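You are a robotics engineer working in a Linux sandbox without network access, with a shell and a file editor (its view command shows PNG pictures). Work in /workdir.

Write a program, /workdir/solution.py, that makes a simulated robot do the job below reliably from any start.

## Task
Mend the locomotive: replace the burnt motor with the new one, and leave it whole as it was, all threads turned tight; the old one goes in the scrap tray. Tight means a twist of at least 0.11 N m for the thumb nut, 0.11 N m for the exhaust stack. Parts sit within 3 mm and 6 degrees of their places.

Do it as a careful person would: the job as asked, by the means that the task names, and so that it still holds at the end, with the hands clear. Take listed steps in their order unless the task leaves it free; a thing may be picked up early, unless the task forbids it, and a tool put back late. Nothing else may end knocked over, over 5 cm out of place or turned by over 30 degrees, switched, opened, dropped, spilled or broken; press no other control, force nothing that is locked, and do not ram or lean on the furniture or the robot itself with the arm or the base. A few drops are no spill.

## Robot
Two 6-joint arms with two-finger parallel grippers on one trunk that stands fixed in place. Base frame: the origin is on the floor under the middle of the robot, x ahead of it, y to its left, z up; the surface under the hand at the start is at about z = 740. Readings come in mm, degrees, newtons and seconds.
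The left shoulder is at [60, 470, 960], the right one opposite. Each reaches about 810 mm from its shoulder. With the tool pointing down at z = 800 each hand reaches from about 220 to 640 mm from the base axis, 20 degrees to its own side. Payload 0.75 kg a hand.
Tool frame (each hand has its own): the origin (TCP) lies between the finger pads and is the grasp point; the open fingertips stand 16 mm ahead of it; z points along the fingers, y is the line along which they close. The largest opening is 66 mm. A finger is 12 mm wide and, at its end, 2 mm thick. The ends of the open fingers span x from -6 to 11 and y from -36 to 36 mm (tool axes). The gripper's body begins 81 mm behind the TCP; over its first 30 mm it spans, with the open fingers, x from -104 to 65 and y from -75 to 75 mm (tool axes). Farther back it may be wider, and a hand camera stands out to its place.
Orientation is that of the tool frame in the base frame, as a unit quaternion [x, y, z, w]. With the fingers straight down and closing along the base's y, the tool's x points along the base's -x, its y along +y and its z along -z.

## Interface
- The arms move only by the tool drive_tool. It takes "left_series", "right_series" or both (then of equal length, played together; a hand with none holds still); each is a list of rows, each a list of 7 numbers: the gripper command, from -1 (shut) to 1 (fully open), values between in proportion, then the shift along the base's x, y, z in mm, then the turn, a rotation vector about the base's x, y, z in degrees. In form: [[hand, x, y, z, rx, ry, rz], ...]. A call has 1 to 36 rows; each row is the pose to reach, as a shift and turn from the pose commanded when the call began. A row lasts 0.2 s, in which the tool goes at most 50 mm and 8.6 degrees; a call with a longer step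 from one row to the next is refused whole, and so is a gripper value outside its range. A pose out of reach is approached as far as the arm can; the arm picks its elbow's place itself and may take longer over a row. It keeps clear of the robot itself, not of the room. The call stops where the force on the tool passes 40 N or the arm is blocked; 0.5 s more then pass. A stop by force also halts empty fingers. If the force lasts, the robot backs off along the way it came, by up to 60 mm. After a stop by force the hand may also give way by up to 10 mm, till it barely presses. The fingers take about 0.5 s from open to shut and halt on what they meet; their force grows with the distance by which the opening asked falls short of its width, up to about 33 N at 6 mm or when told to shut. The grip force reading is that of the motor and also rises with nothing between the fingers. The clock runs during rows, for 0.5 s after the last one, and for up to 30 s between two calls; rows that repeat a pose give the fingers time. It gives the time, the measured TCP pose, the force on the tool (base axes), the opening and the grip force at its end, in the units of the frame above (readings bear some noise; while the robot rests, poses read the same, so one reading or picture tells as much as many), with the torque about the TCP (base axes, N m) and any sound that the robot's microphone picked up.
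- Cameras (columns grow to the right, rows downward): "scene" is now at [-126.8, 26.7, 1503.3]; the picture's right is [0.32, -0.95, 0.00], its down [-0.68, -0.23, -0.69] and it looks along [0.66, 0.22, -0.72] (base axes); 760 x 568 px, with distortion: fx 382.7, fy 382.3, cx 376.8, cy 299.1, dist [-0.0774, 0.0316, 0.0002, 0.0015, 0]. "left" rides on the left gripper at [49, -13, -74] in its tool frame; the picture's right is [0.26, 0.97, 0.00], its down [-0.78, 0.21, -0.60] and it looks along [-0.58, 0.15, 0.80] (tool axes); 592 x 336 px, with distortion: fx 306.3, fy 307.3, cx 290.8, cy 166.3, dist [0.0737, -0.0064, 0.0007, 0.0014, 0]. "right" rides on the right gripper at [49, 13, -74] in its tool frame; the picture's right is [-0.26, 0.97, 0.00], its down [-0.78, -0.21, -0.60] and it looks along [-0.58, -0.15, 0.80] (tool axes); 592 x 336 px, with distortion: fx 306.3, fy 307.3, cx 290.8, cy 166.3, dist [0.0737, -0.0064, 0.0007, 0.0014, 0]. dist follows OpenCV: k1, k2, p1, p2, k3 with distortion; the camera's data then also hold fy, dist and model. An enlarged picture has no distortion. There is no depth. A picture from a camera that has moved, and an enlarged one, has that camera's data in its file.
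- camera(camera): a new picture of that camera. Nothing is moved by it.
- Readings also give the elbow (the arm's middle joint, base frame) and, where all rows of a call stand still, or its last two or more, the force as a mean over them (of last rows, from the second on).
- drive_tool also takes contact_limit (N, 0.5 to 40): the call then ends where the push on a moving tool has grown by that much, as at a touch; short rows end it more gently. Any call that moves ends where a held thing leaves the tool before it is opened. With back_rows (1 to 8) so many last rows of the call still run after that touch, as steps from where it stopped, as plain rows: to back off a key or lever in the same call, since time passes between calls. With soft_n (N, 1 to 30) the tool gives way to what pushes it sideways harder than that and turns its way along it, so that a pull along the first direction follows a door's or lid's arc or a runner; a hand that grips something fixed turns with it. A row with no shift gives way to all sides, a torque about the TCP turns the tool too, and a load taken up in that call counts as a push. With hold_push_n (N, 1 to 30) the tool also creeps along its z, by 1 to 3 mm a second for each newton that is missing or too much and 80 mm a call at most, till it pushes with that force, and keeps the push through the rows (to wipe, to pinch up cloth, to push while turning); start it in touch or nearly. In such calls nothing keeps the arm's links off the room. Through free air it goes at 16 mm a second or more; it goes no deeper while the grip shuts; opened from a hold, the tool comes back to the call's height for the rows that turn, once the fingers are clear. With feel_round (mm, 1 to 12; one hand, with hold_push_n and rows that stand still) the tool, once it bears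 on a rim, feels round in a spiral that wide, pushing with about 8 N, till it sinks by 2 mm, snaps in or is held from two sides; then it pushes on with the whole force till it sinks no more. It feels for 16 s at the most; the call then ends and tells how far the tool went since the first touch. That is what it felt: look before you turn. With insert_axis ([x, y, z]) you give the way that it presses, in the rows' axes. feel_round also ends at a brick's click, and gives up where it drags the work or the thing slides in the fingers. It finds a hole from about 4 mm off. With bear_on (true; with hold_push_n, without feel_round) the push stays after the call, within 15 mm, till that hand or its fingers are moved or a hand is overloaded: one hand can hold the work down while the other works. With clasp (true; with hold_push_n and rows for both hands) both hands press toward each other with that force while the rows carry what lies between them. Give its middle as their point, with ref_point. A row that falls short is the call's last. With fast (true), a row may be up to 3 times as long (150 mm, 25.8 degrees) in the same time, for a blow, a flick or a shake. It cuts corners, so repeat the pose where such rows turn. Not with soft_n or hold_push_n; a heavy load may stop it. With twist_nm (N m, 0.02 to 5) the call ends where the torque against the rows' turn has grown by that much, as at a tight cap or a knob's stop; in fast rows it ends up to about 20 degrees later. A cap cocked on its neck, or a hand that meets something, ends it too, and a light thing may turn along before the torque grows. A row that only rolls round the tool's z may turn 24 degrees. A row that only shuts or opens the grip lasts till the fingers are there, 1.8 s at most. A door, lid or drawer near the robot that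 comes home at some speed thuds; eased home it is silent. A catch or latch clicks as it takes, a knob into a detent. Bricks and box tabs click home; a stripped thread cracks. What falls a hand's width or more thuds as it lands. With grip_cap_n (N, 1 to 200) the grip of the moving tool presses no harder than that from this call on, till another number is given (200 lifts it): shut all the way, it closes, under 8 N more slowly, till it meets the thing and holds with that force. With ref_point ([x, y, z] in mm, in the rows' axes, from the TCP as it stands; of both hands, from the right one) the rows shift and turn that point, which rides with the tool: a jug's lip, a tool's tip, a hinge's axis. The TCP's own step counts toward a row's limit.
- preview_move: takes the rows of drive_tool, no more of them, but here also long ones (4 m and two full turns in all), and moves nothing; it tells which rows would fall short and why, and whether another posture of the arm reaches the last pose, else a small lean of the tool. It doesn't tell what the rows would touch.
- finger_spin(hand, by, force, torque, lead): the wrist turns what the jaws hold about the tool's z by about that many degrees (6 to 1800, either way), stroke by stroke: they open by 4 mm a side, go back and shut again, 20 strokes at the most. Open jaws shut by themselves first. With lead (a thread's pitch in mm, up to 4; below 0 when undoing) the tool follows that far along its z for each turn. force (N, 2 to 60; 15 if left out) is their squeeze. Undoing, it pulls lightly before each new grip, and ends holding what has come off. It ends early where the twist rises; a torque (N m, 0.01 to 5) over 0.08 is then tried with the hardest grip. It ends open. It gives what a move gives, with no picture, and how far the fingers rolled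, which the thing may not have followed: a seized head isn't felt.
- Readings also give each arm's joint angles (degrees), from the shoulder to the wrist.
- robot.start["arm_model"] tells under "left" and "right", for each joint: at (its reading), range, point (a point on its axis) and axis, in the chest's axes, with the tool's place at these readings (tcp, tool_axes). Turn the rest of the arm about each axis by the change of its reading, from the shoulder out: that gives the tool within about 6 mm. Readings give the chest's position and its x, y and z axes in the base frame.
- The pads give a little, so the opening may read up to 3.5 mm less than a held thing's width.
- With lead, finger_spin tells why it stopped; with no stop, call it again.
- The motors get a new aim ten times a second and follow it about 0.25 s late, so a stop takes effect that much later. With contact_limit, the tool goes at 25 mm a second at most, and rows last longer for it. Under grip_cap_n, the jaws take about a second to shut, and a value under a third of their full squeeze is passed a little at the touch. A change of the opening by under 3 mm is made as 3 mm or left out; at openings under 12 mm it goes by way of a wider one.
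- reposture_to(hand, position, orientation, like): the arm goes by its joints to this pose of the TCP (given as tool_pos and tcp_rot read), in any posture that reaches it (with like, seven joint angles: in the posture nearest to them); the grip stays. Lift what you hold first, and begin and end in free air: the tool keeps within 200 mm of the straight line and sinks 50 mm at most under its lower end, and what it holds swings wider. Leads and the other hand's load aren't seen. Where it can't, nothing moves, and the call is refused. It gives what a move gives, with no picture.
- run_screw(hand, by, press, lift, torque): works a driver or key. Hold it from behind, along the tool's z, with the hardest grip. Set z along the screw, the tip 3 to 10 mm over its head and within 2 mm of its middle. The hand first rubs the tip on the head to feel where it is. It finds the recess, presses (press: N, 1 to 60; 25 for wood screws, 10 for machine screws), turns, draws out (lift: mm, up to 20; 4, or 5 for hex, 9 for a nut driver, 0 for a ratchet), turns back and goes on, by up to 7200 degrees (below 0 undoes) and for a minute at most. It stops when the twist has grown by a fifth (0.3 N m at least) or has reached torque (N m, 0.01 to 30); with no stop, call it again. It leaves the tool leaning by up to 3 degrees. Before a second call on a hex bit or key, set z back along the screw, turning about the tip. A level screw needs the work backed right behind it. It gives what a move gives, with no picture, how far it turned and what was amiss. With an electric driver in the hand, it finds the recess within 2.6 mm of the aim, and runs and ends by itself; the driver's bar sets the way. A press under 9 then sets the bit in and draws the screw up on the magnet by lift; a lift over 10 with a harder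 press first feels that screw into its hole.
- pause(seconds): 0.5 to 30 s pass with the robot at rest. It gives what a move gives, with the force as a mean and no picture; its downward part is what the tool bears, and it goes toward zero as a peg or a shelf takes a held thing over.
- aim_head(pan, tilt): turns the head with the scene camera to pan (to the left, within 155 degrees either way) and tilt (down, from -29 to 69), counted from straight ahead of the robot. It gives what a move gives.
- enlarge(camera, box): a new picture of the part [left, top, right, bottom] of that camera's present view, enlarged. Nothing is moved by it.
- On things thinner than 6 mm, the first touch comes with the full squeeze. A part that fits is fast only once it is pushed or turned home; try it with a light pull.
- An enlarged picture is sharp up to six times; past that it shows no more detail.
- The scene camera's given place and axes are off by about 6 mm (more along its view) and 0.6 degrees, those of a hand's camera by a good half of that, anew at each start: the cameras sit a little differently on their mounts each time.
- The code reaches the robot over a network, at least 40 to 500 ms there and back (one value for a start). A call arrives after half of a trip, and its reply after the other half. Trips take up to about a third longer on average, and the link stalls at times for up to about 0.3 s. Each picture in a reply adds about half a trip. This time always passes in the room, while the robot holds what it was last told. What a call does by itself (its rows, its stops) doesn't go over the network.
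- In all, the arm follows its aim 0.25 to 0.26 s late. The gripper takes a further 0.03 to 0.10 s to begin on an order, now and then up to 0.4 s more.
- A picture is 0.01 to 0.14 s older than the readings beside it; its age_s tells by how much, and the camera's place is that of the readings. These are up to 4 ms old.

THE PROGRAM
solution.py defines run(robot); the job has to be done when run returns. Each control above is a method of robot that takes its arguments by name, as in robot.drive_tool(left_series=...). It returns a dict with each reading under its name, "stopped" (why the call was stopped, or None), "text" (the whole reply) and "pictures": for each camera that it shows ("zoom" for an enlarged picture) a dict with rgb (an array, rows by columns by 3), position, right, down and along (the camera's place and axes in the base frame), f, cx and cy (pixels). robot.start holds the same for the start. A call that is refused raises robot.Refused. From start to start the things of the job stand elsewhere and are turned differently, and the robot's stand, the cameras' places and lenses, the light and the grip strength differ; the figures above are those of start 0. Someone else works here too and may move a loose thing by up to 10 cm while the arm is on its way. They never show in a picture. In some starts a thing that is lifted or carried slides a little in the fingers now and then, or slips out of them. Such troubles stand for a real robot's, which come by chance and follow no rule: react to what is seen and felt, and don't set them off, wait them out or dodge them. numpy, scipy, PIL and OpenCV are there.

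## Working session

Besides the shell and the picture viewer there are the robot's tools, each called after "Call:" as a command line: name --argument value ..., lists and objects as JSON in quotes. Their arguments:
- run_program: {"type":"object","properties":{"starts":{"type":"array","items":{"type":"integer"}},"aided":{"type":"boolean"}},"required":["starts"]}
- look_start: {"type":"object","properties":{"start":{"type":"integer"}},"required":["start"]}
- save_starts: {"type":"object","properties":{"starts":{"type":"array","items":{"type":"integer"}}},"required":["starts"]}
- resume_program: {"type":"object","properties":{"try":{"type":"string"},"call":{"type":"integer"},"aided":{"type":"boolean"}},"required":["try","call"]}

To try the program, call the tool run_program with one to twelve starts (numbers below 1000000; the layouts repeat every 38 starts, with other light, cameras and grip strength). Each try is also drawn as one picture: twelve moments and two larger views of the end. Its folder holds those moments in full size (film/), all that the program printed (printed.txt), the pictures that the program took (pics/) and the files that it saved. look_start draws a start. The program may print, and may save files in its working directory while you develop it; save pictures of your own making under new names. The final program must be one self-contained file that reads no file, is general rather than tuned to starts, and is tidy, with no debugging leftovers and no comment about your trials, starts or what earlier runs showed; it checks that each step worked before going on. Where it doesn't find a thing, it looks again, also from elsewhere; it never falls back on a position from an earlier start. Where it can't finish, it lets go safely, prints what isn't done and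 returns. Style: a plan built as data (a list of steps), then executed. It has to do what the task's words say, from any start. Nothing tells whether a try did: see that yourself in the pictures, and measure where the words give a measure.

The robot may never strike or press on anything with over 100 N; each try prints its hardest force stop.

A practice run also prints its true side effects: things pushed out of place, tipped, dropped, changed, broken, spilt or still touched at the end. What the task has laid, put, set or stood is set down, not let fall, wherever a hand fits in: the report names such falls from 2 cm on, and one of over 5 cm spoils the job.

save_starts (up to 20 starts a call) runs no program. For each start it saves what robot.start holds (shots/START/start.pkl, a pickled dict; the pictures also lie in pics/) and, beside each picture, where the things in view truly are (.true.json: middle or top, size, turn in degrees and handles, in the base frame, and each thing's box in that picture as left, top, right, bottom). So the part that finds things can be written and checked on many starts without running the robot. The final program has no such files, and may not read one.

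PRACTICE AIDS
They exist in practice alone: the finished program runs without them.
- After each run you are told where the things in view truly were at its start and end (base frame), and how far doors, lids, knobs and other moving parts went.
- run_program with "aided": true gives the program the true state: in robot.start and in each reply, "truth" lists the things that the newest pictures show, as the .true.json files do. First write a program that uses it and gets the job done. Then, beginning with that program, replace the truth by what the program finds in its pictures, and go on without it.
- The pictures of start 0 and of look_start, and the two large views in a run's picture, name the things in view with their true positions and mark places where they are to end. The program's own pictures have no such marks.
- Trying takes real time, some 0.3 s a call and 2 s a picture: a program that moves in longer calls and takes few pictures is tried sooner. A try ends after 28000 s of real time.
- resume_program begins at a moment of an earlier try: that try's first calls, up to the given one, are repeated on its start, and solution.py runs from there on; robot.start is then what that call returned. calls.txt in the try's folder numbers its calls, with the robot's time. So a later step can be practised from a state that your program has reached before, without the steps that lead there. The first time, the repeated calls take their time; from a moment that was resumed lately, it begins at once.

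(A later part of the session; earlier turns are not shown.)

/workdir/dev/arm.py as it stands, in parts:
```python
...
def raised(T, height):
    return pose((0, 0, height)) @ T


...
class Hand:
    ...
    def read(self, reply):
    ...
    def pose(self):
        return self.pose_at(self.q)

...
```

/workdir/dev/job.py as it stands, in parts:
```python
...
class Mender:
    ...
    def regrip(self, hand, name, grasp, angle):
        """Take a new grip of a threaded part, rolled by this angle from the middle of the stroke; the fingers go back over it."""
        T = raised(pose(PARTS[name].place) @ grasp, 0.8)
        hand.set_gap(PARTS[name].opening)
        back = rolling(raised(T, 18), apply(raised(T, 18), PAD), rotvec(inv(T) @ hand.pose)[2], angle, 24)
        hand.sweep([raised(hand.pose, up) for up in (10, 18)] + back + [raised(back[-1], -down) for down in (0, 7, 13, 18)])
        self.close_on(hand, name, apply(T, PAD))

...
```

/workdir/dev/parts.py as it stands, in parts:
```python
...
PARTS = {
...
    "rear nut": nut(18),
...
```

```bash
cd /workdir/dev; cat world.py
```

```text
from arm import *
from parts import *


# ---------------------------------------------------------------- what is where

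PLANAR = np.array([1, 1, 0.02, 0.01, 0.01, 1])
SEEN, GLIMPSED = 0.45, 0.35         # shares of a thing's outline that a picture has to show


def match(view, things, names, pivot, sigma, **options):
    """Fit the named things, as one rigid group, to the picture."""
    return fit(view, list(things.values()), [k for k, name in enumerate(things) if name in names], pivot, sigma, **options)


def fingers(tool, gap):
    return {s: (shape, tool @ pose((0, s * gap / 2, 0))) for s, shape in FINGERS.items()}


def frame_round(view, point, radius):
    """A box of the picture that holds a ball round the point."""
    size = np.array([view.width, view.height])
    half = size * np.clip(radius * view.f / np.linalg.norm(point - view.pose[:3, 3]) / view.width, 1 / 12, 0.5)
    middle = np.clip(view.project(point), half, size - half)
    return [round(v) for v in (*(middle - half), *(middle + half))]


def peaks(view, colour, radius, background, allowed, count=4):
    """The patches that look most like this colour would on grey, as (likeness, middle); their radius is in pixels."""
    wanted = tones(colour) - tones(GREY)
    miss = np.linalg.norm((view.tones - background - wanted) * (0.5, 1, 1), axis=2) / np.linalg.norm(wanted * (0.5, 1, 1))
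    likeness = cv2.GaussianBlur((np.exp(-2 * miss ** 2) * allowed).astype(np.float32), (0, 0), radius / 2)
    tops = np.argwhere((likeness == cv2.dilate(likeness, np.ones((2 * int(radius) + 1,) * 2))) & (likeness > 0.15))
    return sorted(((likeness[y, x], (x, y)) for y, x in tops), reverse=True)[:count]


def resting_poses(part):
    """How a part can rest with its mark over the origin of a level surface."""
    turns = [rot((0, 0, yaw)) for yaw in range(0, part.likeness[1] if len(part.likeness) > 1 else 360, 30)]
    if part.likeness == ROUND and part.bounds[1, 2] > 2 * part.width / 1.5:
        turns += [rot((0, 0, yaw)) @ rot((0, 90, 0)) for yaw in ROUND]
    return [pose((*-(R @ part.mark)[:2], -(part.shape.corners @ R[2]).min()), R) for R in turns]


class World:
    """Where the things are, in the work frame, and the ways to see it."""

    def __init__(self, robot, hands):
        self.robot, self.hands = robot, hands
        self.at = {name: pose(part.place) for name, part in PARTS.items() if name not in ("new motor", "tray")}
        self.fitted = set(self.at)      # the parts that sit in their places on the chassis
        self.scrapped = set()           # the parts that lie in the tray
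        self.held = None                # (hand, name, the part's pose in the tool frame)
        self.scene = None               # the scene camera's whole view

    def things(self, hand=None, tool=None):
        things = {"board": (BOARD, np.eye(4)), "chassis": (CHASSIS, np.eye(4))}
        things.update({name: (PARTS[name].shape, T) for name, T in self.at.items()})
        if hand:
            tool = hand.pose if tool is None else tool
            things.update(fingers(tool, hand.gap))
            if self.held:
                things[self.held[1]] = (PARTS[self.held[1]].shape, tool @ self.held[2])
        return things

    @property
    def loco(self):
        return {"chassis", *self.fitted}

    # ---- with the scene camera

    def close_up(self, point, radius):
        box = frame_round(self.scene, np.asarray(point, float), radius)
        view = View(self.robot.enlarge(camera="scene", box=box)["pictures"]["zoom"])
        view.pose = self.scene.pose
        return view

    def move_frame(self, motion):
        self.scene.pose = inv(motion) @ self.scene.pose
        for hand in self.hands:
            hand.frame = hand.frame @ motion

    def find_loco(self):
        """Find the locomotive, and lay the work frame on it."""
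        for pan, tilt in ((0, 52), (25, 48), (-25, 48)):
            self.robot.aim_head(pan=pan, tilt=tilt)
            self.scene = View(self.robot.camera(camera="scene")["pictures"]["scene"])
            pixels = np.stack(np.meshgrid(np.arange(self.scene.width), np.arange(self.scene.height)), -1)
            below = self.scene.on_level(pixels, 830).reshape(*pixels.shape[:2], 3)
            in_reach = (np.abs(below[..., :2] - (430, 0)) < (230, 400)).all(-1)
            radius = 40 * self.scene.f / 900
            for _, (x, y) in peaks(self.scene, GREEN, radius, np.median(self.scene.tones, axis=(0, 1)), in_reach):
                view = self.close_up(below[y, x], 330)
                for yaw in sorted(ROUND, key=lambda yaw: min(yaw, 360 - yaw)):
                    frame = pose((*below[y, x, :2], 0), rot((0, 0, yaw)))
                    view.pose = inv(frame) @ self.scene.pose
                    found = match(view, self.things(), self.loco | {"board"}, (0, 0, 800), (40, 40, 8, 0.5, 0.5, 12),
                                  reach=70, turns=(-12, -6, 0, 6, 12))
                    if found.score > GLIMPSED - 0.1:
                        self.move_frame(frame @ twist(found.x * (1, 1, 0, 0, 0, 1), np.zeros(3)))
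                        found = match(self.close_up((0, 0, 780), 330), self.things(), self.loco | {"board"}, (0, 0, 780),
                                      (6, 6, 6, 0.6, 0.6, 0.6), reach=20)
                        self.scene.pose = inv(found.motion) @ self.scene.pose
                        return
        raise Trouble("the locomotive is not to be seen")

    def follow_board(self, view):
        """Keep the work frame on the locomotive and its board, should they have been moved."""
        for spread, options in ((4, dict(reach=12)), (50, dict(reach=180, turns=range(-15, 16, 5), tries=6))):
            found = match(view, self.things(), self.loco | {"board"}, (0, 0, 780), (spread, spread, 0.05, 0.01, 0.01, spread / 4), **options)
            if found.score > GLIMPSED:
                return self.move_frame(found.motion)
        raise Trouble("the board is not where it was")

    def survey(self):
        """See where the loose things lie now; those that are not found are no longer in `at`."""
        tiles = {y: self.close_up((-30, y, 760), 220) for y in (0, -230, 230)}
        self.follow_board(tiles[0])
        for view in tiles.values():
            view.pose = self.scene.pose
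        loose = set(PARTS) - self.fitted - self.scrapped
        for name in sorted(loose & set(self.at)):
            view = tiles[min(tiles, key=lambda y: abs(y - self.at[name][1, 3]))]
            score, self.at[name] = self.confirm(view, name, self.at[name])
            if score < GLIMPSED:
                del self.at[name]
        for name in sorted(loose - set(self.at), reverse=True):
            self.search(tiles.values(), name)

    def check_fitted(self, name):
        """Count a part as fitted if it is seen in its place."""
        view = self.close_up((0, 0, 810), 170)
        self.follow_board(view)
        view.pose = self.scene.pose
        score, seen = self.confirm(view, name, self.at[name], 3.0)
        miss = offset(self.at[name], seen)
        if score < GLIMPSED or np.linalg.norm(miss[:2]) > 2.2 or abs(miss[5]) > 3:
            raise Trouble(f"the {name} is not seen in its place")
        self.fitted.add(name)

    def confirm(self, view, name, T, spread=6.0):
        """How well a part is seen to rest near T, and its pose there."""
        part = PARTS[name]
        things = {**self.things(), name: (part.shape, T)}
        middle = apply(T, part.mark)
        turns = (0,) if part.likeness == ROUND and T[2, 2] > 0.9 else (-2 * spread, 0, 2 * spread)
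        reach = 2 * spread * view.f / np.linalg.norm(middle - view.pose[:3, 3])
        found = match(view, things, {name}, middle, spread * PLANAR, reach=reach, turns=turns)
        return (found.score if found.count > 15 else 0.0), found.motion @ T

    def search(self, views, name):
        """Look for a loose part all over the bare board in these pictures, and note it if it is found."""
        part, candidates = PARTS[name], []
        for view in views:
            small = np.stack(np.meshgrid(np.arange(2, view.width, 4), np.arange(2, view.height, 4)), -1)
            _, colours, owner = cast(list(self.things().values()), view.pose[:3, 3], view.rays(small))
            bare = ((owner == 0) & (np.abs(colours - GREY).max(1) < 1)).reshape(small.shape[:2])
            if bare.sum() > 200:
                background = np.median(view.tones[2::4, 2::4][bare], axis=0)
                bare = cv2.resize(bare.astype(np.uint8), (view.width, view.height), interpolation=cv2.INTER_NEAREST)
                radius = 0.4 * np.ptp(part.bounds, axis=0).min() * view.f * -view.pose[2, 2] / (view.pose[2, 3] - BOARD_TOP)
                candidates += [(likeness, pixel, view, bare) for likeness, pixel in peaks(view, part.colour, radius, background, bare)]
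        best = GLIMPSED
        for _, pixel, view, bare in sorted(candidates, key=lambda candidate: -candidate[0])[:6]:
            for T in resting_poses(part):
                T = pose((*view.on_level(pixel, BOARD_TOP + apply(T, part.mark)[2])[0, :2], BOARD_TOP)) @ T
                score, T = self.confirm(view, name, T, 8.0)
                if score > best and sample(bare, view.project(apply(T, part.mark))[None, None])[0, 0]:
                    best, self.at[name] = score, T
            if best > SEEN:
                return

    def check_scrapped(self, name):
        """Count a part as scrapped if something dark is seen in the red tray."""
        tray = self.at["tray"]
        view = self.close_up(tray[:3, 3], 110)
        inside = np.stack(np.meshgrid(np.arange(-40, 41), np.arange(-50, 51), [22]), -1)[:, :, 0]
        redness = sample(view.tones, view.project(apply(tray, inside)))[..., 1]
        if np.mean(redness < 0.5 * np.median(redness)) < 0.025:
            raise Trouble(f"the {name} is not seen in the tray")
        self.scrapped.add(name)

    # ---- with a hand's camera

    def calibrate(self, hand):
        """Find how the camera sits on the hand, from the fingers in its picture."""
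        view = hand.view()
        view.pose = hand.stated_mount
        things = {**fingers(np.eye(4), hand.gap), "backdrop": (BACKDROP, np.eye(4))}
        found = match(view, things, set(FINGERS), (0, 0, 0), (3, 3, 3, 0.3, 0.3, 0.3), reach=30)
        if found.score < 0.7:
            raise Trouble(f"the {hand.name} camera does not show its fingers")
        hand.mount = inv(found.motion) @ hand.stated_mount

    def sight_loco(self, hand, view, needed=True):
        """The locomotive's motion against where the hand takes it to be."""
        sigma = 1.5 * np.maximum(hand.spread(), (1, 1, 1, 0.4, 0.4, 0.4))
        things, pivot = self.things(hand), hand.pose[:3, 3]
        found = match(view, things, self.loco, pivot, sigma, reach=15, tries=2)
        if needed and found.score < SEEN:
            wide = match(view, things, self.loco | {"board"}, pivot, np.maximum(sigma, (6, 6, 6, 2, 2, 2)),
                         reach=45, turns=(-6, -4, -2, 0, 2, 4, 6), tries=5)
            found = max(found, wide, key=lambda f: f.score)
        if needed and found.score < GLIMPSED:
            raise Trouble(f"the {hand.name} camera does not find the locomotive")
        return found

    def take_bearings(self, hand, needed=True):
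        """Correct the hand's pose by what its camera sees of the locomotive; a held part may hide it where it is not needed."""
        view = hand.view()
        found = self.sight_loco(hand, view, needed)
        if found.score > GLIMPSED and found.count > 60:
            hand.learn(inv(found.motion) @ hand.pose, found.info)
        view.pose = hand.pose @ hand.mount
        return view

    def sight(self, hand, view, name, T, sigma):
        """The pose near T at which the hand's camera sees a part, or None."""
        part = PARTS[name]
        middle = apply(T, (0, 0, part.hold))
        reach = 3 * sigma[0] * view.f / np.linalg.norm(middle - view.pose[:3, 3])
        found = match(view, {**self.things(hand), name: (part.shape, T)}, {name}, middle, sigma, reach=reach, turns=(-sigma[5], 0, sigma[5]))
        return found.motion @ T if found.score > GLIMPSED - 0.07 and found.count > 25 else None

    def sight_held(self, view):
        """See how the held part sits in the fingers."""
        hand, name, grip = self.held
        tilt = 0.7 if PARTS[name].thread else 4
        seen = self.sight(hand, view, name, hand.pose @ grip, (2, 2, 2, tilt, tilt, tilt))
        if seen is not None:
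            self.held = hand, name, inv(hand.pose) @ seen
```

```bash
cd /workdir/dev; cat vis.py
```

```text
import math
import cv2
import numpy as np
from scipy.spatial import ConvexHull
from scipy.spatial.transform import Rotation


# ---------------------------------------------------------------- poses

def rot(vector):
    """Rotation matrix of a rotation vector in degrees."""
    return cv2.Rodrigues(np.radians(np.asarray(vector, float)))[0]


def rotvec(matrix):
    return np.degrees(Rotation.from_matrix(matrix[:3, :3]).as_rotvec())


def pose(position=(0, 0, 0), rotation=None):
    T = np.eye(4)
    T[:3, 3] = position
    if rotation is not None:
        T[:3, :3] = rotation
    return T


def inv(T):
    return pose(-T[:3, :3].T @ T[:3, 3], T[:3, :3].T)


def apply(T, points):
    return np.asarray(points, float) @ T[:3, :3].T + T[:3, 3]


def twist(x, pivot):
    """The motion that turns by x[3:] about the pivot and shifts by x[:3]."""
    R = rot(x[3:])
    return pose(pivot - R @ pivot + x[:3], R)


def offset(A, B):
    """Shift and turn that lead from pose A to pose B."""
    return np.r_[B[:3, 3] - A[:3, 3], rotvec(B[:3, :3] @ A[:3, :3].T)]


# ---------------------------------------------------------------- shapes

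def box(x, y, z):
    return np.array([(a, b, c) for a in x for b in y for c in z], float)


def drum(radius, z, at=(0, 0), sides=28):
    angles = np.arange(sides) * 2 * math.pi / sides
    radius = radius * (1 + 3.3 / sides ** 2)
    return np.array([(at[0] + radius * math.cos(a), at[1] + radius * math.sin(a), h) for h in z for a in angles])


class Shape:
    """A rigid thing made of convex solids, each given as (corners, colour). A solid without a colour only hides."""

    def __init__(self, solids):
        self.solids, corners, edges, normals = [], [], [], []
        count = 0
        for points, colour in solids:
            hull = ConvexHull(points)
            planes = hull.equations
            middle = points.mean(0)
            unique = planes[np.unique(planes.round(4) + 0.0, axis=0, return_index=True)[1]]
            self.solids.append((unique, middle, np.linalg.norm(points - middle, axis=1).max(), colour))
            for a, face in enumerate(hull.simplices):
                for k, b in enumerate(hull.neighbors[a]):
                    if colour is not None and a < b and planes[a, :3] @ planes[b, :3] < 0.99999:
                        edges.append(np.delete(face, k) + count)
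                        normals.append((planes[a, :3], planes[b, :3]))
            corners.append(points)
            count += len(points)
        self.corners = np.vstack(corners)
        self.edges = np.array(edges, int).reshape(-1, 2)
        self.normals = np.array(normals).reshape(-1, 2, 3)
        self.sharp = (self.normals[:, 0] * self.normals[:, 1]).sum(1) < 0.85


def cast(bodies, eye, rays):
    """Distance, shaded colour (NaN where unknown) and body index of what each unit ray meets first."""
    depth = np.full(len(rays), np.inf)
    colours = np.full((len(rays), 3), np.nan)
    owner = np.full(len(rays), -1)
    for index, (shape, T) in enumerate(bodies):
        origin, local = apply(inv(T), eye), rays @ T[:3, :3]
        for planes, middle, radius, colour in shape.solids:
            reach = middle - origin
            span = reach @ reach - radius ** 2
            near = np.flatnonzero(local @ reach > (math.sqrt(span) if span > 0 else -np.inf))
            if not len(near):
                continue
            slope = local[near] @ planes[:, :3].T
            slope[np.abs(slope) < 1e-9] = 1e-9
            t = -(planes[:, :3] @ origin + planes[:, 3]) / slope
            entries = np.where(slope < 0, t, -np.inf)
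            entry = entries.max(1)
            hit = (entry < np.where(slope > 0, t, np.inf).min(1)) & (entry > 0) & (entry < depth[near])
            near = near[hit]
            depth[near], owner[near] = entry[hit], index
            if colour is None:
                colours[near] = np.nan
            else:
                upward = planes[entries[hit].argmax(1), :3] @ T[2, :3]
                colours[near] = np.outer(0.65 + 0.35 * upward, colour)
    return depth, colours, owner


# ---------------------------------------------------------------- pictures

TONES = np.array([[1 / 3, 1 / 3, 1 / 3], [1.6, -1.6, 0], [0.8, 0.8, -1.6]], np.float32)


def tones(rgb):
    """Log brightness and two colour ratios: their steps at an edge do not depend on the light's strength or cast."""
    return np.log(np.asarray(rgb, np.float32) + 20) @ TONES.T


class View:
    """A picture with its lens and the camera's pose (x right, y down, z along the view)."""

    def __init__(self, picture):
        self.rgb = np.asarray(picture["rgb"])
        self.height, self.width = self.rgb.shape[:2]
        self.f = picture["f"]
        self.K = np.array([[self.f, 0, picture["cx"]], [0, picture.get("fy", self.f), picture["cy"]], [0, 0, 1.0]])
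        self.dist = np.array(picture.get("dist", np.zeros(5)), float)
        axes = np.array([picture["right"], picture["down"], picture["along"]], float).T
        self.pose = pose(picture["position"], Rotation.from_matrix(axes).as_matrix())
        self.smooth = cv2.GaussianBlur(self.rgb.astype(np.float32), (0, 0), 0.6)
        self.tones = tones(self.smooth)

    def project(self, points):
        local = apply(inv(self.pose), points)
        xy = local[..., :2] / np.maximum(local[..., 2:], 1e-6)
        x, y = np.clip(xy[..., 0], -1.8, 1.8), np.clip(xy[..., 1], -1.8, 1.8)
        k1, k2, p1, p2, k3 = self.dist
        r2 = x * x + y * y
        gain = 1 + r2 * (k1 + r2 * (k2 + r2 * k3))
        bent = np.stack([x * gain + 2 * p1 * x * y + p2 * (r2 + 2 * x * x),
                         y * gain + 2 * p2 * x * y + p1 * (r2 + 2 * y * y)], -1)
        return bent * self.K.diagonal()[:2] + self.K[:2, 2]

    def rays(self, pixels):
        xy = cv2.undistortPoints(np.asarray(pixels, float).reshape(-1, 1, 2), self.K, self.dist)[:, 0]
        rays = np.c_[xy, np.ones(len(xy))] @ self.pose[:3, :3].T
        return rays / np.linalg.norm(rays, axis=1, keepdims=True)

    def on_level(self, pixels, z):
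        """Where the rays of these pixels meet the level plane at height z."""
        eye, rays = self.pose[:3, 3], self.rays(pixels)
        return eye + rays * ((z - eye[2]) / rays[:, 2:])

    def inside(self, pixels, margin=0):
        return ((pixels >= margin) & (pixels <= np.array([self.width, self.height]) - 1 - margin)).all(-1)


def sample(image, pixels):
    pixels = pixels.astype(np.float32)
    return cv2.remap(image, pixels[..., 0], pixels[..., 1], cv2.INTER_LINEAR, borderMode=cv2.BORDER_REPLICATE)


# ---------------------------------------------------------------- fitting shapes to pictures

def outline(view, bodies, wanted, spacing=4.0):
    """Points on the visible edges of the wanted bodies, with their normals in the picture and the tone step to expect."""
    eye = view.pose[:3, 3]
    found = []
    for index in wanted:
        shape, T = bodies[index]
        ends = shape.corners[shape.edges]
        facing = np.einsum("ekc,ec->ek", shape.normals, apply(inv(T), eye) - ends[:, 0]) > 0
        shown = np.flatnonzero((facing[:, 0] != facing[:, 1]) | (facing.all(1) & shape.sharp))
        if not len(shown):
            continue
        ends = apply(T, ends[shown])
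        along = ends[:, 1] - ends[:, 0]
        length = np.linalg.norm(along, axis=1)
        closest = ends[:, 0] + along * np.clip(((eye - ends[:, 0]) * along).sum(1) / length ** 2, 0, 1)[:, None]
        steps = np.r_[0, np.cumsum(length * view.f / np.linalg.norm(closest - eye, axis=1) / spacing)]
        marks = np.arange(0.5, steps[-1])
        edge = np.searchsorted(steps, marks) - 1
        share = (marks - steps[edge]) / np.diff(steps)[edge]
        found.append(np.c_[ends[edge, 0] + along[edge] * share[:, None], along[edge] / length[edge, None],
                           np.full(len(edge), index), shown[edge], share])
    found = np.vstack(found) if found else np.zeros((0, 9))
    found = found[((found[:, :3] - eye) @ view.pose[:3, 2] > 15) & view.inside(view.project(found[:, :3]), 3)]
    if not len(found):
        return found[:, :3], found[:, :2], found[:, :3], found[:, 6:]
    points = found[:, :3]
    pixels = view.project(points)
    tangent = view.project(points + 0.2 * found[:, 3:6]) - pixels
    normal = tangent[:, ::-1] * (1, -1) / (np.linalg.norm(tangent, axis=1, keepdims=True) + 1e-9)
    distance = np.linalg.norm(points - eye, axis=1)
    depth, colours, _ = cast(bodies, eye, np.vstack([(points - eye) / distance[:, None],
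                                                     view.rays(pixels - 1.5 * normal), view.rays(pixels + 1.5 * normal)]))
    depth, colours = depth.reshape(3, -1), colours.reshape(3, -1, 3)
    step = tones(colours[2]) - tones(colours[1])
    keep = (depth[0] > distance - 0.15) & (np.linalg.norm(np.nan_to_num(step), axis=1) > 0.15)
    return points[keep], normal[keep], step[keep], found[keep, 6:]


def search_edges(view, pixels, normal, step, reach):
    """For each point: how far along its normal the picture shows the expected step, and how well it does (0 to 1)."""
    shifts = np.arange(-reach - 2, reach + 2.1, 0.5)
    line = pixels[:, None] + normal[:, None] * shifts[:, None]
    profile = sample(view.tones, line)
    change = profile[:, 4:] - profile[:, :-4]
    size = np.linalg.norm(step, axis=1, keepdims=True)
    agreement = np.einsum("nsc,nc->ns", change, step / size)
    quality = np.tanh(np.maximum(agreement, 0) / (0.08 + 0.25 * size)) * np.clip(agreement / (np.linalg.norm(change, axis=2) + 1e-6), 0, 1)
    peak = (agreement[:, 2:-2] >= agreement[:, 1:-3]) & (agreement[:, 2:-2] >= agreement[:, 3:-1])
    rating = quality[:, 2:-2] * peak * np.exp(-0.5 * (shifts[4:-4] / (0.8 * reach)) ** 2)
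    best = rating.argmax(1) + 2
    rows = np.arange(len(best))[:, None]
    plain = sample(view.smooth, line)
    slope = (plain[:, 3:-1] - plain[:, 1:-3])[rows, best[:, None] + np.arange(-2, 3)]
    weight = np.maximum(np.einsum("nsc,nc->ns", slope, slope[:, 2]), 0)
    weight = (weight - 0.8 * weight.min(1, keepdims=True)) + 1e-6
    fine = weight @ np.arange(-1, 1.1, 0.5) / weight.sum(1)
    return shifts[best + 2] + 1.2 * fine, quality[rows[:, 0], best] * (rating.max(1) > 0.1)


def jacobian(view, points, normal, pivot):
    base = view.project(points)
    return np.stack([((view.project(apply(twist(0.02 * unit, pivot), points)) - base) * normal).sum(1) / 0.02
                     for unit in np.eye(6)], 1)


def coarse_guesses(view, points, normal, step, reach, turns, count):
    """The best few shifts and turns of the outline in the picture, as displacements of its points."""
    blur = max(1.2, reach / 14)
    stride = max(1, round(blur * 0.8))
    soft = cv2.GaussianBlur(view.tones, (0, 0), blur)
    gy, gx = np.gradient(soft * 2.5 * blur, axis=(0, 1))
    pad = int(reach) + 2
    field = np.pad(np.concatenate([gx, gy], 2), ((pad, pad), (pad, pad), (0, 0)))
    grid = np.arange(-(int(reach) // stride), int(reach) // stride + 1) * stride
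    pick = np.unique(np.linspace(0, len(points) - 1, 260).astype(int))
    size = np.linalg.norm(step[pick], axis=1)
    probe = (normal[pick, :, None] * (step[pick] / size[:, None])[:, None]).reshape(-1, 6).astype(np.float32)
    pixels = view.project(points)
    middle = pixels.mean(0)
    guesses = []
    for turn in turns:
        turned = middle + (pixels - middle) @ rot((0, 0, turn))[:2, :2].T
        at = np.clip(turned[pick].round().astype(int), 0, (view.width - 1, view.height - 1)) + pad
        patches = field[at[:, 1, None, None] + grid[:, None], at[:, 0, None, None] + grid]
        response = np.einsum("nyxc,nc->nyx", patches, probe) / (0.08 + 0.4 * size[:, None, None])
        score = np.tanh(response).clip(-0.3).mean(0).astype(np.float32)
        for y, x in np.argwhere(score == cv2.dilate(score, np.ones((5, 5)))):
            guesses.append((score[y, x], turned + (grid[x], grid[y]) - pixels))
    guesses.sort(key=lambda guess: -guess[0])
    chosen = []
    for _, shift in guesses[:60]:
        if all(np.abs(shift - other).max() > 3 * blur for other in chosen):
            chosen.append(shift)
    return chosen[:count]


class Fit:
    """The motion that lays some bodies on their edges in a picture; `score` is the share of the outline that was found."""

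    def __init__(self, x, pivot, score=0.0, count=0, info=None):
        self.x, self.motion, self.score, self.count = x, twist(x, pivot), score, count
        self.info = np.zeros((6, 6)) if info is None else info


def refine(view, bodies, moving, pivot, sigma, x, reaches):
    """Gauss-Newton on the edge distances, from the motion x, with a prior of the given spread around no motion."""
    prior = np.diag(1 / np.square(sigma))
    for reach in reaches:
        motion = twist(x, pivot)
        moved = [(shape, motion @ T if i in moving else T) for i, (shape, T) in enumerate(bodies)]
        points, normal, step, _ = outline(view, moved, moving)
        if len(points) < 8:
            return Fit(x, pivot)
        for _ in range(2):
            pixels = view.project(points)
            gap, quality = search_edges(view, pixels, normal, step, reach)
            J = jacobian(view, points, normal, pivot + x[:3])
            dx = np.zeros(6)
            for scale in (reach, reach / 2, reach / 4, reach / 4):
                weight = quality / (1 + ((gap - J @ dx) / scale) ** 2) ** 2
                info = (J.T * weight) @ J / (1.0 + 0.4 * reach) ** 2
                dx = np.linalg.solve(info + prior, (J.T * weight) @ gap / (1.0 + 0.4 * reach) ** 2 - prior @ x)
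            points = apply(twist(dx, pivot + x[:3]), points)
            x = np.r_[x[:3] + dx[:3], rotvec(rot(dx[3:]) @ rot(x[3:]))]
    support = quality * np.exp(-0.5 * ((gap - J @ dx) / 0.8) ** 2)
    return Fit(x, pivot, support.mean(), len(points), info)


def fit(view, bodies, moving, pivot, sigma, reach=0, turns=(0,), tries=3):
    """Move the given bodies together till they match the picture; with a reach (pixels), first search that far."""
    sigma, pivot = np.asarray(sigma, float), np.asarray(pivot, float)
    starts = [np.zeros(6)]
    points, normal, step, _ = outline(view, bodies, moving)
    if reach and len(points) >= 8:
        J = np.vstack([jacobian(view, points, np.tile(axis, (len(points), 1)), pivot) for axis in np.eye(2)])
        starts = [np.linalg.solve(J.T @ J / len(points) + np.diag(4 / sigma ** 2), J.T @ shift.T.ravel() / len(points))
                  for shift in coarse_guesses(view, points, normal, step, reach, turns, tries)]
    fits = [refine(view, bodies, moving, pivot, sigma, x, (8, 4) if reach > 15 else (4,)) for x in starts]
    best = max(fits, key=lambda f: f.score * f.count ** 0.25 * math.exp(-0.004 * np.sum((f.x / sigma) ** 2)))
    return refine(view, bodies, moving, pivot, sigma, best.x, (3, 2))
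```

```bash
cd /workdir/dev; cat parts.py; cat harness.py; cat trace.py; cat off.py; cat t_plan.py
```

```text
from vis import *
from dataclasses import dataclass


# ---------------------------------------------------------------- the things
# Work frame: the origin lies on the floor under the middle of the chassis, y points to the cab's end, z up.
# A loose part has its own frame, with the origin in the middle of its foot.

TABLE_TOP, BOARD_TOP, DECK_TOP, TRAY_FLOOR = 740.0, 752.0, 794.0, 4.0
BOARD_X, BOARD_Y = (-190.0, 120.0), (-380.0, 380.0)
GREY, WOOD, BEECH, SLEEPER = (135, 132, 130), (170, 130, 90), (175, 135, 85), (70, 52, 45)
BRASS, DULL_BRASS, STEEL, LEAD = (215, 170, 60), (130, 95, 26), (160, 155, 150), (150, 150, 165)
BLACK, SLATE, RED, GREEN, WHITE = (45, 43, 45), (85, 84, 90), (160, 50, 45), (55, 105, 60), (200, 192, 188)


def around(half, middle=0.0):
    return middle - half, middle + half


def board_solids():
    solids = [(box(around(1000), around(1000), (700, TABLE_TOP)), WOOD), (box(BOARD_X, BOARD_Y, (TABLE_TOP, BOARD_TOP)), GREY),
              (box(around(20.1, 25), around(20.1, 190.4), (BOARD_TOP, 770)), BEECH), (drum(4.7, (769, 770.05), (25, 190.4), 12), SLEEPER)]
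    solids += [(box(around(35.9), around(5.1, 29.1 * k), (BOARD_TOP, 755.2)), SLEEPER) for k in range(-4, 5)]
    for s in (-1, 1):
        solids += [(box(around(2, 17.5 * s), around(125.3), (755.2, 760)), BRASS),
                   (box(around(39.6), around(1.4, 109.5 * s), (BOARD_TOP, 771)), BEECH)]
        solids += [(box(around(8, 37.9 * t), around(8.9, 72.8 * s), (BOARD_TOP, 779.2)), BEECH) for t in (-1, 1)]
    return solids


def chassis_solids():
    solids = [(box(around(42.25), around(104.2), (792, DECK_TOP)), SLATE), (box(around(38.9), around(104.2), (782.3, 792)), BLACK),
              (box(around(27), around(104.2), (766, 782.3)), BLACK),
              (np.vstack([box(around(36.7), around(22.6, 72.2), [DECK_TOP]), box(around(34.3), around(20.2, 72.2), [803.3])]), WOOD),
              (drum(5.4, (793, 794.05), (0, -14), 14), (15, 15, 15)),
              (drum(2.8, (DECK_TOP, 852.7), (0, -86.1), 12), DULL_BRASS), (drum(2, (852.7, 866.5), (0, -86.1), 10), STEEL)]
    for s in (-1, 1):
        solids += [(box(around(41.7), (104.2 * s, 107.4 * s), (766.8, DECK_TOP)), RED),
                   (box(around(11.8), (107.4 * s, 114.2 * s), (781.5, 790.7)), BLACK),
                   (box(around(38.8), around(6.3, 35.5 * s), (778.9, 788)), BRASS),
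                   (box(around(8), around(1.4, 68 * s - 28.3), (DECK_TOP, 798.3)), BLACK),
                   (drum(4, (DECK_TOP, 824), (0, 32 * s - 14), 12), DULL_BRASS), (drum(2, (824, 844), (0, 32 * s - 14), 10), STEEL)]
        solids += [(box(around(1.4, 22 * s), around(8, y), (DECK_TOP, 798.3)), BLACK) for y in (22.1, -82.3)]
    inner, outer = (drum(radius, (DECK_TOP, 800.3), (0, -14), 16).reshape(2, 16, 3) for radius in (12.3, 15.45))
    return solids + [(np.vstack([ring[:, [k - 1, k]].reshape(-1, 3) for ring in (inner, outer)]), (225, 218, 205)) for k in range(16)]


def cab_solids():
    arch = [(41.3 * t, 104.2 - 8.1 * t * t) for t in np.linspace(-1, 1, 11)] + [(-41.3, 94.1), (41.3, 94.1)]
    solids = [(box(around(39.2), around(25.05), (0, 95)), GREEN), (np.array([(x, y, z) for y in around(27.15) for x, z in arch]), WHITE),
              (box(around(27.9), (-35.9, -25.05), (62.2, 65.1)), GREEN), (box(around(39.6), around(10.1), (29.5, 42.7)), (200, 110, 70)),
              (box(around(39.5), around(18.3), (57.6, 87.3)), BRASS), (box(around(39.7), around(16.45), (59.45, 85.45)), BLACK)]
    for s in (-1, 1):
        solids += [(box(around(12.3, 18.1 * s), around(25.35), (69.5, 89.4)), BRASS),
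                   (box(around(10.45, 18.1 * s), around(25.55), (71.35, 87.55)), BLACK)]
    return solids


def bonnet_solids():
    solids = [(box(around(26.1), around(72.1), (0, 62)), GREEN), (box(around(20.1), (-72.9, -72.1), (7.8, 54.4)), (110, 80, 35)),
              (drum(3.2, (61, 62.05), (0, -58), 12), (15, 20, 15))]
    return solids + [(box(around(27.1), around(1.25, y), (19.6, 26.6)), BRASS) for y in (28.3, -15.9, -60.1)]


def motor_solids(can, cap):
    return [(drum(12.05, (15, 40.3)), can), (drum(12.05, (40.3, 45)), cap), (drum(3.8, (0, 15), sides=12), DULL_BRASS)]


def tray_solids():
    corners = [drum(radius, [z], (x, y), 12) for radius, z in ((4.5, 0), (6.3, 2.5), (7, 22)) for x in (-38, 38) for y in (-48, 48)]
    return [(np.vstack(corners), (150, 50, 45))]


def finger_solids(s):
    tip = [(9.4, -0.1, 16.2), (9.4, 1.6, 16.2), (-0.5, -0.1, 15.7), (-0.5, 1.6, 15.7),
           (15.2, 4.55, -30), (18.6, 21.9, -30), (-16.8, 4.4, -30), (-16.8, 21.9, -30)]
    root = [(15.2, 4, -30.1), (19, 23, -30.1), (-17, 4, -30.1), (-17, 23, -30.1), (-32, 7.5, -70), (-32, 45, -70), (26, 5, -70), (26, 45, -70)]
    knuckle = drum(12, (4, 46), (15, -46), 12)[:, [0, 2, 1]]
    return [(np.array(corners) * (1, s, 1), colour) for corners, colour in ((tip, (35, 32, 30)), (root, None), (knuckle, None))]


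BOARD, CHASSIS = Shape(board_solids()), Shape(chassis_solids())
FINGERS = {s: Shape(finger_solids(s)) for s in (-1, 1)}
BACKDROP = Shape([(box(around(900), around(900), (400, 410)), (400, 400, 400))])
ROUND = tuple(range(0, 360, 30))


@dataclass
class Part:
    shape: Shape
    colour: tuple               # a colour that tells it from the board ...
    mark: tuple                 # ... and the middle of what has it
    likeness: tuple = (0,)      # turns about its upright axis that leave it alike
    place: tuple = None         # its foot on the chassis
    hold: float = 0.0           # the height at which the pads take it ...
    spins: tuple = (0,)         # ... with the tool turned by one of these
    width: float = 0.0          # between the pads
    opening: float = 0.0        # of the fingers that come and go
    entry: float = 0.0          # how far over its place it meets its guides ...
    key: tuple = (0, 0, 0)      # ... with this point
    lift: float = 0.0           # how far over its place it is clear of the rest
    thread: float = 0.0         # degrees for which its thread surely holds

    @property
    def bounds(self):
        return np.array([self.shape.corners.min(0), self.shape.corners.max(0)])


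def nut(y):
    shape = Shape([(drum(10, (4, 12)), (150, 115, 40)), (drum(5.5, (0, 4), sides=14), DULL_BRASS), (drum(2.3, (11, 12.05), sides=12), (70, 45, 12))])
    return Part(shape, (190, 145, 40), (0, 0, 9), ROUND, (0, y, 834), 8.2, (0,), 20, 32, 12, lift=32, thread=2060)


def motor(can, cap, colour, mark):
    return Part(Shape(motor_solids(can, cap)), colour, mark, ROUND, (0, -14, 779), 33, (0,), 24, 40, 15, lift=45)


PARTS = {
    "cab": Part(Shape(cab_solids()), GREEN, (0, 0, 45), (0,), (0, 72.3, DECK_TOP), 82, (0, 180), 52, 66, 10, lift=78),
    "stack": Part(Shape([(drum(7.9, (0, 30)), (30, 30, 30)), (drum(9.55, (30, 33)), (150, 115, 40)), (drum(6.8, (32, 33.1)), BLACK)]),
                  (45, 42, 38), (0, 0, 17), ROUND, (0, -86.1, 856), 11, (0,), 16, 42, 12, lift=32, thread=1650),
    "bonnet": Part(Shape(bonnet_solids()), GREEN, (0, 0, 40), (0,), (0, -28.1, DECK_TOP), 42, (90, -90), 52, 66, 14, (0, -58, 60), 90),
    "rear nut": nut(18),
    "front nut": nut(-46),
    "ballast": Part(Shape([(box(around(14.9), around(42), (0, 10)), LEAD)] + [(drum(3.1, (9, 10.05), (0, y), 12), BLACK) for y in (-32, 32)]),
                    (120, 120, 138), (0, 0, 8), (0, 180), (0, -14, 824), 8, (90,), 30, 46, 22, lift=42),
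    "burnt motor": motor((75, 50, 32), (75, 70, 72), (65, 50, 42), (0, 0, 32)),
    "new motor": motor((165, 160, 158), (200, 70, 60), (190, 62, 55), (0, 0, 43)),
    "tray": Part(Shape(tray_solids()), (150, 50, 45), (0, 0, 14), (0, 180)),
}

# Boxes (low corner, high corner) that the gripper keeps out of: the board and what is fixed on it, and what may stand round it.
FIXED_BOXES = np.array([[(-1000, -1000, 700), (1000, 1000, BOARD_TOP)], [(5, 170, 740), (45, 211, 770)],
                        [(-46, -126, 740), (46, 126, DECK_TOP)], [(-37, 49, 740), (37, 95, 804)],
                        [(-4, 14, 740), (4, 22, 846)], [(-4, -50, 740), (4, -42, 846)], [(-3, -89, 740), (3, -83, 868)],
                        [(185, -1000, 740), (1000, 1000, 1010)], [(-1000, 490, 740), (1000, 1000, 880)],
                        [(-1000, -1000, 740), (1000, -490, 880)]], float)
TRUNK = np.array([(-1000, -1000, 740), (200, 1000, 842)], float)         # in the base frame
"""dev harness: logging, overlays, checkpoints"""
import sys, time, pickle, os, traceback, inspect
sys.path.insert(0,'/workdir/dev')
import numpy as np, cv2
import world as W, job as J, arm as A
from job import *
from dbg import draw
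np.set_printoptions(precision=1,suppress=True,linewidth=200)
OUT=open('out.txt','w'); T0=time.time(); DRV=[]
def say(*a): print(*a,file=OUT,flush=True)
NAMES={'locomotive cab':'cab','engine bonnet':'bonnet','exhaust stack':'stack','locomotive chassis':'chassis','scrap tray':'tray','locomotive project board':'board'}
class Counter:
    def __init__(s,robot): s.r=robot; s.n=0; s.start=robot.start; s.Refused=robot.Refused; s.last=robot.start; s.truth={}; s.C=None; s.note(robot.start)
    def note(s,r):
        s.fresh=[]
        for t in r.get('truth') or []:
            if 'centre' in t:
                k=NAMES.get(t['name'],t['name']); s.truth[k]=t; s.fresh.append(k)
                if k=='chassis' and s.C is None: s.C=np.array(t['centre'])*(1,1,0)
    def __getattr__(s,name):
        def f(**kw):
            r=getattr(s.r,name)(**kw); s.n+=1; s.note(r)
            if 'left_tool_pos' in r: s.last=r
            if r.get('stopped'): say('   STOP',s.n,name,r['stopped'][:260])
            snd=[l for l in r.get('text','').split('\n') if 'sound' in l.lower() or 'heard' in l.lower()]
            if snd: say('   SOUND',s.n,snd)
            return r
        return f
    def tell(s,*keys):
        return '; '.join('%s %s y%d t%d'%(k,np.array(t['centre'])-s.C,t['yaw'],t['tilt']) for k,t in s.truth.items() if any(x in k for x in keys) and s.C is not None)
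VERBOSE=False; R=None; SAVE=True; CNT=[0]
_match=W.match
def match(view,things,names,pivot,sigma,**o):
    F=_match(view,things,names,pivot,sigma,**o)
    st=[f.function for f in inspect.stack(0)[1:4]]
    if 'search' in st: return F
    tag='loco' if 'chassis' in names else str(sorted(names)[0])
    if st[0]=='follow_board' and F.score>.45 and np.abs(F.x).max()<.5: return F
    if st[0]!='confirm' or st[1]=='check_fitted' or F.score<.42 or np.abs(F.x[:2]).max()>4:
        say('   %d %s/%s %s x'%(R.n,st[1],st[0],tag),F.x,'s%.2f n%d'%(F.score,F.count))
    if SAVE and (st[0]!='confirm' or st[1]=='check_fitted' or F.score<.5):
        B=[(sh,F.motion@T if k in names else T) for k,(sh,T) in things.items()]
        im=draw(view,B,[i for i,k in enumerate(things) if k in names],k=1,text='%d %s %.2f'%(R.n,tag,F.score)); CNT[0]+=1
        os.makedirs('ov',exist_ok=True); cv2.imwrite('ov/%04d_%d_%s.jpg'%(R.n,CNT[0]%10,tag.replace(' ','')),im[...,::-1])
    return F
W.match=match
def wrap(cls,name,post):
    f=getattr(cls,name)
    def g(s,*a,**k):
        n0=R.n; r=f(s,*a,**k); post(s,r,n0,*a,**k); return r
    g.__name__=name; setattr(cls,name,g)
def tilt(T): return np.degrees(np.arcsin(T[:2,2]))
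wrap(Hand,'ease',lambda h,r,n0,goal,point,*a,**k: (R.n>n0+2 or inspect.stack(0)[2].function=='seat') and say('   %d ease x%d miss'%(R.n,R.n-n0),apply(h.pose,point)-goal))
wrap(Hand,'plumb',lambda h,r,n0,goal,point,*a,**k: inspect.stack(0)[2].function in ('seat','comes_off') and say('   %d plumb x%d miss'%(R.n,R.n-n0),apply(h.pose,point)-goal))
wrap(Hand,'set_gap',lambda h,r,n0,gap: gap==0 and inspect.stack(0)[3].function!='regrip' and say('   %d shut gap %.1f pad'%(R.n,h.gap),apply(h.pose,PAD),'tilt',tilt(h.pose)))
wrap(Hand,'sweep',lambda h,r,n0,*a,**k: h.grip<-.9 and (VERBOSE or inspect.stack(0)[3].function!='unscrew') and say('   %d rolled to %.0f gap %.1f pad'%(R.n,h.q[5],h.gap),apply(h.pose,PAD),'tilt',tilt(h.pose),'M',R.last[h.name+'_moment'][2]))
def _pressed(h,r,n0,*a,**k):
    held=M.world.held
    say('   %d press'%R.n,a,k,'foot',(h.pose@held[2])[:3,3] if held else apply(h.pose,PAD),'F',r[h.name+'_contact_force'],'|',' / '.join(l for l in r['text'].split('\n') if not l.startswith(("left joints","right joints",'left_','right_','chest','head','truth','time')))[:300])
wrap(Hand,'press',_pressed)
wrap(Planner,'transfer',lambda p,r,n0,name,*a,**k: r and say('   plan',name,r[0].name,'pitch %.0f'%np.degrees(np.arccos(-r[1][2,2])),'J6',[round(r[0].joints_for(T@r[1])[5]) for T in r[2:]],'stretch',[round(r[0].stretch(T@r[1])) for T in r[2:]],'to',r[3][:3,3],'lean',tilt(r[2]@r[1]),tilt(r[3]@r[1])))
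wrap(Planner,'screwing',lambda p,r,n0,name: say('   screwing',name,r[0].name,'lean %.1f'%np.degrees(np.arccos(min(1,-r[1][2,2]))),'stretch %.0f'%r[0].stretch(pose(PARTS[name].place)@r[1])))
wrap(Planner,'viewpoint',lambda p,r,n0,h,T,t: say('   viewpoint',(r-T)[:2,3]))
_drive=Hand.drive
def drive(h,rows,slack,**o):
    q0,s0=h.q.copy(),h.slack.copy()
    try: return _drive(h,rows,slack,**o)
    finally: DRV.append(dict(n=R.n,hand=h.name,q0=q0,s0=s0,q1=h.q.copy(),rows=np.array(rows),slack=np.array(slack),opt=o,by=inspect.stack(0)[2].function,held=M.world.held[1] if M.world.held else None,grip=h.grip))
Hand.drive=drive
def save(tag):
    w=M.world
    d=dict(n=R.n,C=R.C,hands=[{k:v for k,v in h.__dict__.items() if k!='robot'} for h in M.hands],world={k:v for k,v in w.__dict__.items() if k not in('robot','hands','held')},held=w.held and (w.held[0].name,)+w.held[1:],
           extra={k:v for k,v in M.__dict__.items() if k not in ('hands','world','planner')})
    pickle.dump(d,open(tag+'.pkl','wb')); say('== saved',tag,'call',R.n,'t',R.last['time'],'real %.0f'%(time.time()-T0)); pickle.dump(DRV,open('drv.pkl','wb'))
def begin(robot,state=None):
    global R,M
    R=Counter(robot)
    if state:
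        d=pickle.load(open(state,'rb'))
        if 'arm_model' not in R.start: R.start={**pickle.load(open('/workdir/shots/11/start.pkl','rb')),**R.start}
    M=Mender(R)
    if state:
        R.n=d['n']; R.C=d['C']
        for h,s in zip(M.hands,d['hands']): h.__dict__.update(s)
        M.world.__dict__.update(d['world']); M.__dict__.update(d['extra'])
        if d['held']: M.world.held=([h for h in M.hands if h.name==d['held'][0]][0],)+tuple(d['held'][1:])
    return R,M
def steps(first,last):
    for k in range(first,last):
        action,name=J.PLAN[k]; say('STEP',k,action.__name__,name)
        getattr(M,action.__name__)(name); M.rest(); M.world.survey()
        say('   at',M.world.at[name][:3,3] if name in M.world.at else None,'| true',R.tell(name.split()[-1] if 'motor' not in name else name)); save('s%d'%k)
def guarded(f):
    def run(robot):
        try: f(robot)
        except Exception: say(traceback.format_exc(limit=-5)); save('fail')
    return run
from off import *
run,a,b=sys.argv[1],int(sys.argv[2]),int(sys.argv[3]); ck=sys.argv[4] if len(sys.argv)>4 else 'fail'
import glob
run=glob.glob('/workdir/runs/'+run+'*')[0]
M=restore(run+'/%s.pkl'%ck); H={h.name:h for h in M.hands}
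np.set_printoptions(precision=1)
for d in pickle.load(open(run+'/drv.pkl','rb')):
    if a<=d['n']<=b:
        h=H[d['hand']]; T=h.pose_at(d['q1'])
        print(d['n'],d['by'],'g%.2f'%d['grip'],len(d['rows']),'last',d['rows'][-1],'pad',apply(T,PAD),'tilt',np.degrees(np.arcsin(T[:2,2])),'J6 %.0f'%d['q1'][5],'slack0',d['s0'].round(1))
"""offline: load a checkpoint without a robot"""
import pickle, sys, time
from job import *
from dbg import draw
from mont import mont
np.set_printoptions(precision=2,suppress=True,linewidth=200)
class Fake:
    def __init__(s,n=11): s.start=pickle.load(open('/workdir/shots/%d/start.pkl'%n,'rb'))
def restore(f):
    d=pickle.load(open(f,'rb')); M=Mender(Fake())
    for h,s in zip(M.hands,d['hands']): h.__dict__.update(s)
    M.world.__dict__.update(d['world'])
    if d['held']: M.world.held=([h for h in M.hands if h.name==d['held'][0]][0],)+tuple(d['held'][1:])
    return M
def overlay(view,things,names,F,k=2):
    B=[(sh,F.motion@T if n in names else T) for n,(sh,T) in things.items()]
    return draw(view,B,[i for i,n in enumerate(things) if n in names],k=k,text='%.2f'%F.score)
"""offline: plan the whole job for each known layout"""
from off import *
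import json, glob
def world_for(n):
    M=Mender(Fake(n)); tr={t['name']:t for f in glob.glob('/workdir/shots/%d/pics/*.true.json'%n) for t in (lambda d: d if isinstance(d,list) else d.get('things',d))(json.load(open(f))) if 'centre' in t}
    C=next(np.add(tr[k]['centre'],d) for k,d in (('locomotive chassis',0),('engine bonnet',(0,28,0)),('scrap tray',(-50,290,0)),('locomotive project board',(35,0,0)),('locomotive cab',(0,-68,0))) if k in tr)*(1.,1,0)
    for h in M.hands: h.frame=pose(C); h.q=h.joints_for(M.rest_pose(h))
    w=M.world; w.at['tray']=pose((50,-290,752)); m=tr.get('new motor',{'centre':C+(0,250,774),'tilt':0}); c=np.array(m['centre'])-C
    w.at['new motor']=pose((c[0],c[1],752)) if m['tilt']<45 else pose(c,rot((0,90,0)))@pose((0,0,-22.5))
    return M,C
def tell(r):
    h,g,a,b=r; return '%s%+d(%d,%d)'%(h.name[0],round(math.degrees(math.atan2(-(g[:3,:3].T@(0,0,1))[0],-g[2,2])*-1)),h.joints_for(a@g)[5],h.joints_for(b@g)[5])
if __name__=='__main__':
  for n in map(int,sys.argv[1:]):
    M,C=world_for(n); w,p=M.world,M.planner; out=[]; t=time.time()
    try:
      for act,name in PLAN:
        part=PARTS[name]; k=act.__name__
        if k=='set_aside':
            sp=p.spots(name)
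            if part.thread: h,g=p.screwing(name); end=p.poses_allowed(h,name,rolled(g,-STROKE),sp)[0]; s='%s~%.1f'%(h.name[0],np.degrees(np.arccos(min(1,-g[2,2]))))
            else: r=p.transfer(name,w.at[name],sp); end=r[3]; s=tell(r)
            w.fitted.discard(name); s+='@%d,%d'%tuple(end[:2,3])
        else:
            f=(lambda T:p.onto_stud(name,T)) if k=='screw_on' else (lambda T:p.transfer(name,T,[w.at['tray']@pose((0,0,4))] if k=='scrap' else [pose(part.place)]))
            r=f(w.at[name]); s=''
            if not r: r=p.stopover(name,f); w.at[name]=r[3]; s='VIA '+tell(r)+'@%d,%d '%tuple(r[3][:2,3]); r=f(w.at[name])
            s+=tell(r) if k!='screw_on' else ''; end=r[3]; (w.fitted.discard if k=='scrap' else w.fitted.add)(name)
        w.at[name]=end; out.append(name[:2]+' '+s) if s else 0
    except Exception as e: out.append('FAIL %s %r'%(name,e))
    print(n,C[:2],'%.0fs'%(time.time()-t),' | '.join(out))
```

```bash
cd /workdir; ls runs | tail -5; ls runs/033_start11; tail -60 runs/033_start11/out.txt; tail -30 runs/033_start11/calls.txt | cut -c1-250
```

```text
031_start11
032_start11
032_start3
033_start11
start11.pkl
calls.txt
drv.pkl
fail.pkl
film
film.png
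out.txt
ov
pics
printed.txt
solution.py
STEP 9 screw_on front nut
   screwing front nut left lean 0.0 stretch 573
   screwing front nut left lean 0.0 stretch 573
   438 take/sight front nut x [-0.7 -1.3 -0.6 -0.   0.  -0.2] s0.60 n73
   440 take/sight front nut x [-0.1  0.2 -0.6 -0.   0.   0. ] s0.62 n74
   447 shut gap 17.6 pad [-62.6 356.9 760.1] tilt [-1.5  0.1]
   viewpoint [0. 0.]
   455 take_bearings/sight_loco loco x [ 0.1 -0.6 -0.4  0.1  0.1  0.3] s0.57 n335
   455 sight_held/sight front nut x [ 0.6  1.1  0.5  0.  -0.  -0. ] s0.44 n76
   458 take_bearings/sight_loco loco x [-0.2 -0.  -0.3  0.1  0.1 -0.1] s0.61 n310
   458 sight_held/sight front nut x [ 0.1  0.   0.1  0.  -0.  -0. ] s0.44 n75
   464 ease x6 miss [-0.1  0.1 -3.4]
   467 plumb x3 miss [-0.6 -1.1  0.5]
   468 press (4, 1.2) {} foot [ -0.6 -47.5 839.7] F [-0.9, -0.4, 6.1] | 
   469 rolled to -149 gap 17.6 pad [  0.7 -46.7 847.7] tilt [ 0. -2.] M 0.1
   473 rolled to -145 gap 18.7 pad [ -1.  -46.4 842.3] tilt [ 0.  -0.2] M 0.2
Traceback (most recent call last):
  File "/workdir/dev/harness.py", line 91, in steps
    getattr(M,action.__name__)(name); M.rest(); M.world.survey()
    ~~~~~~~~~~~~~~~~~~~~~~~~~~^^^^^^
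  File "/workdir/dev/job.py", line 388, in screw_on
    self.tighten(hand, name, grasp)
    ~~~~~~~~~~~~^^^^^^^^^^^^^^^^^^^
  File "/workdir/dev/job.py", line 314, in tighten
    self.regrip(hand, name, grasp, -STROKE)
    ~~~~~~~~~~~^^^^^^^^^^^^^^^^^^^^^^^^^^^^
  File "/workdir/dev/job.py", line 291, in regrip
    self.close_on(hand, name, apply(T, PAD))
    ~~~~~~~~~~~~~^^^^^^^^^^^^^^^^^^^^^^^^^^^
  File "/workdir/dev/job.py", line 227, in close_on
    raise Trouble(f"the fingers did not close on the {name}")
arm.Trouble: the fingers did not close on the front nut

== saved fail call 478 t 870.0 real 654
449 810.6 s drive_tool
450 811.9 s drive_tool
451 813.1 s drive_tool
452 815.0 s drive_tool
453 818.5 s drive_tool
454 819.6 s drive_tool
455 820.0 s camera
456 821.7 s drive_tool
457 822.8 s drive_tool
458 823.2 s camera
459 824.9 s drive_tool
460 826.3 s drive_tool
461 827.4 s drive_tool
462 828.5 s drive_tool
463 829.5 s drive_tool
464 830.6 s drive_tool
465 831.9 s drive_tool
466 833.1 s drive_tool
467 834.4 s drive_tool
468 836.5 s drive_tool
469 841.1 s drive_tool
470 842.2 s drive_tool
471 847.0 s drive_tool
472 848.3 s drive_tool
473 855.7 s drive_tool
474 857.0 s drive_tool
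475 861.8 s drive_tool
476 863.1 s drive_tool
477 864.2 s drive_tool
478 870.0 s drive_tool
```

```bash
cd /workdir/dev; python - <<'E'
import re
s=open('parts.py').read()
s=s.replace("ROUND, (0, y, 834), 8.2, (0,), 20, 32, 12","ROUND, (0, y, 834), 10, (0,), 20, 32, 12")
s=s.replace("(0, -14, 824), 8, (90,)","(0, -14, 824), 9, (90,)")
open('parts.py','w').write(s)
s=open('job.py').read()
s=s.replace("T = raised(pose(PARTS[name].place) @ grasp, 0.8)","T = raised(pose(PARTS[name].place) @ grasp, 1.2)")
open('job.py','w').write(s)
E
```

```text
(no output)
```

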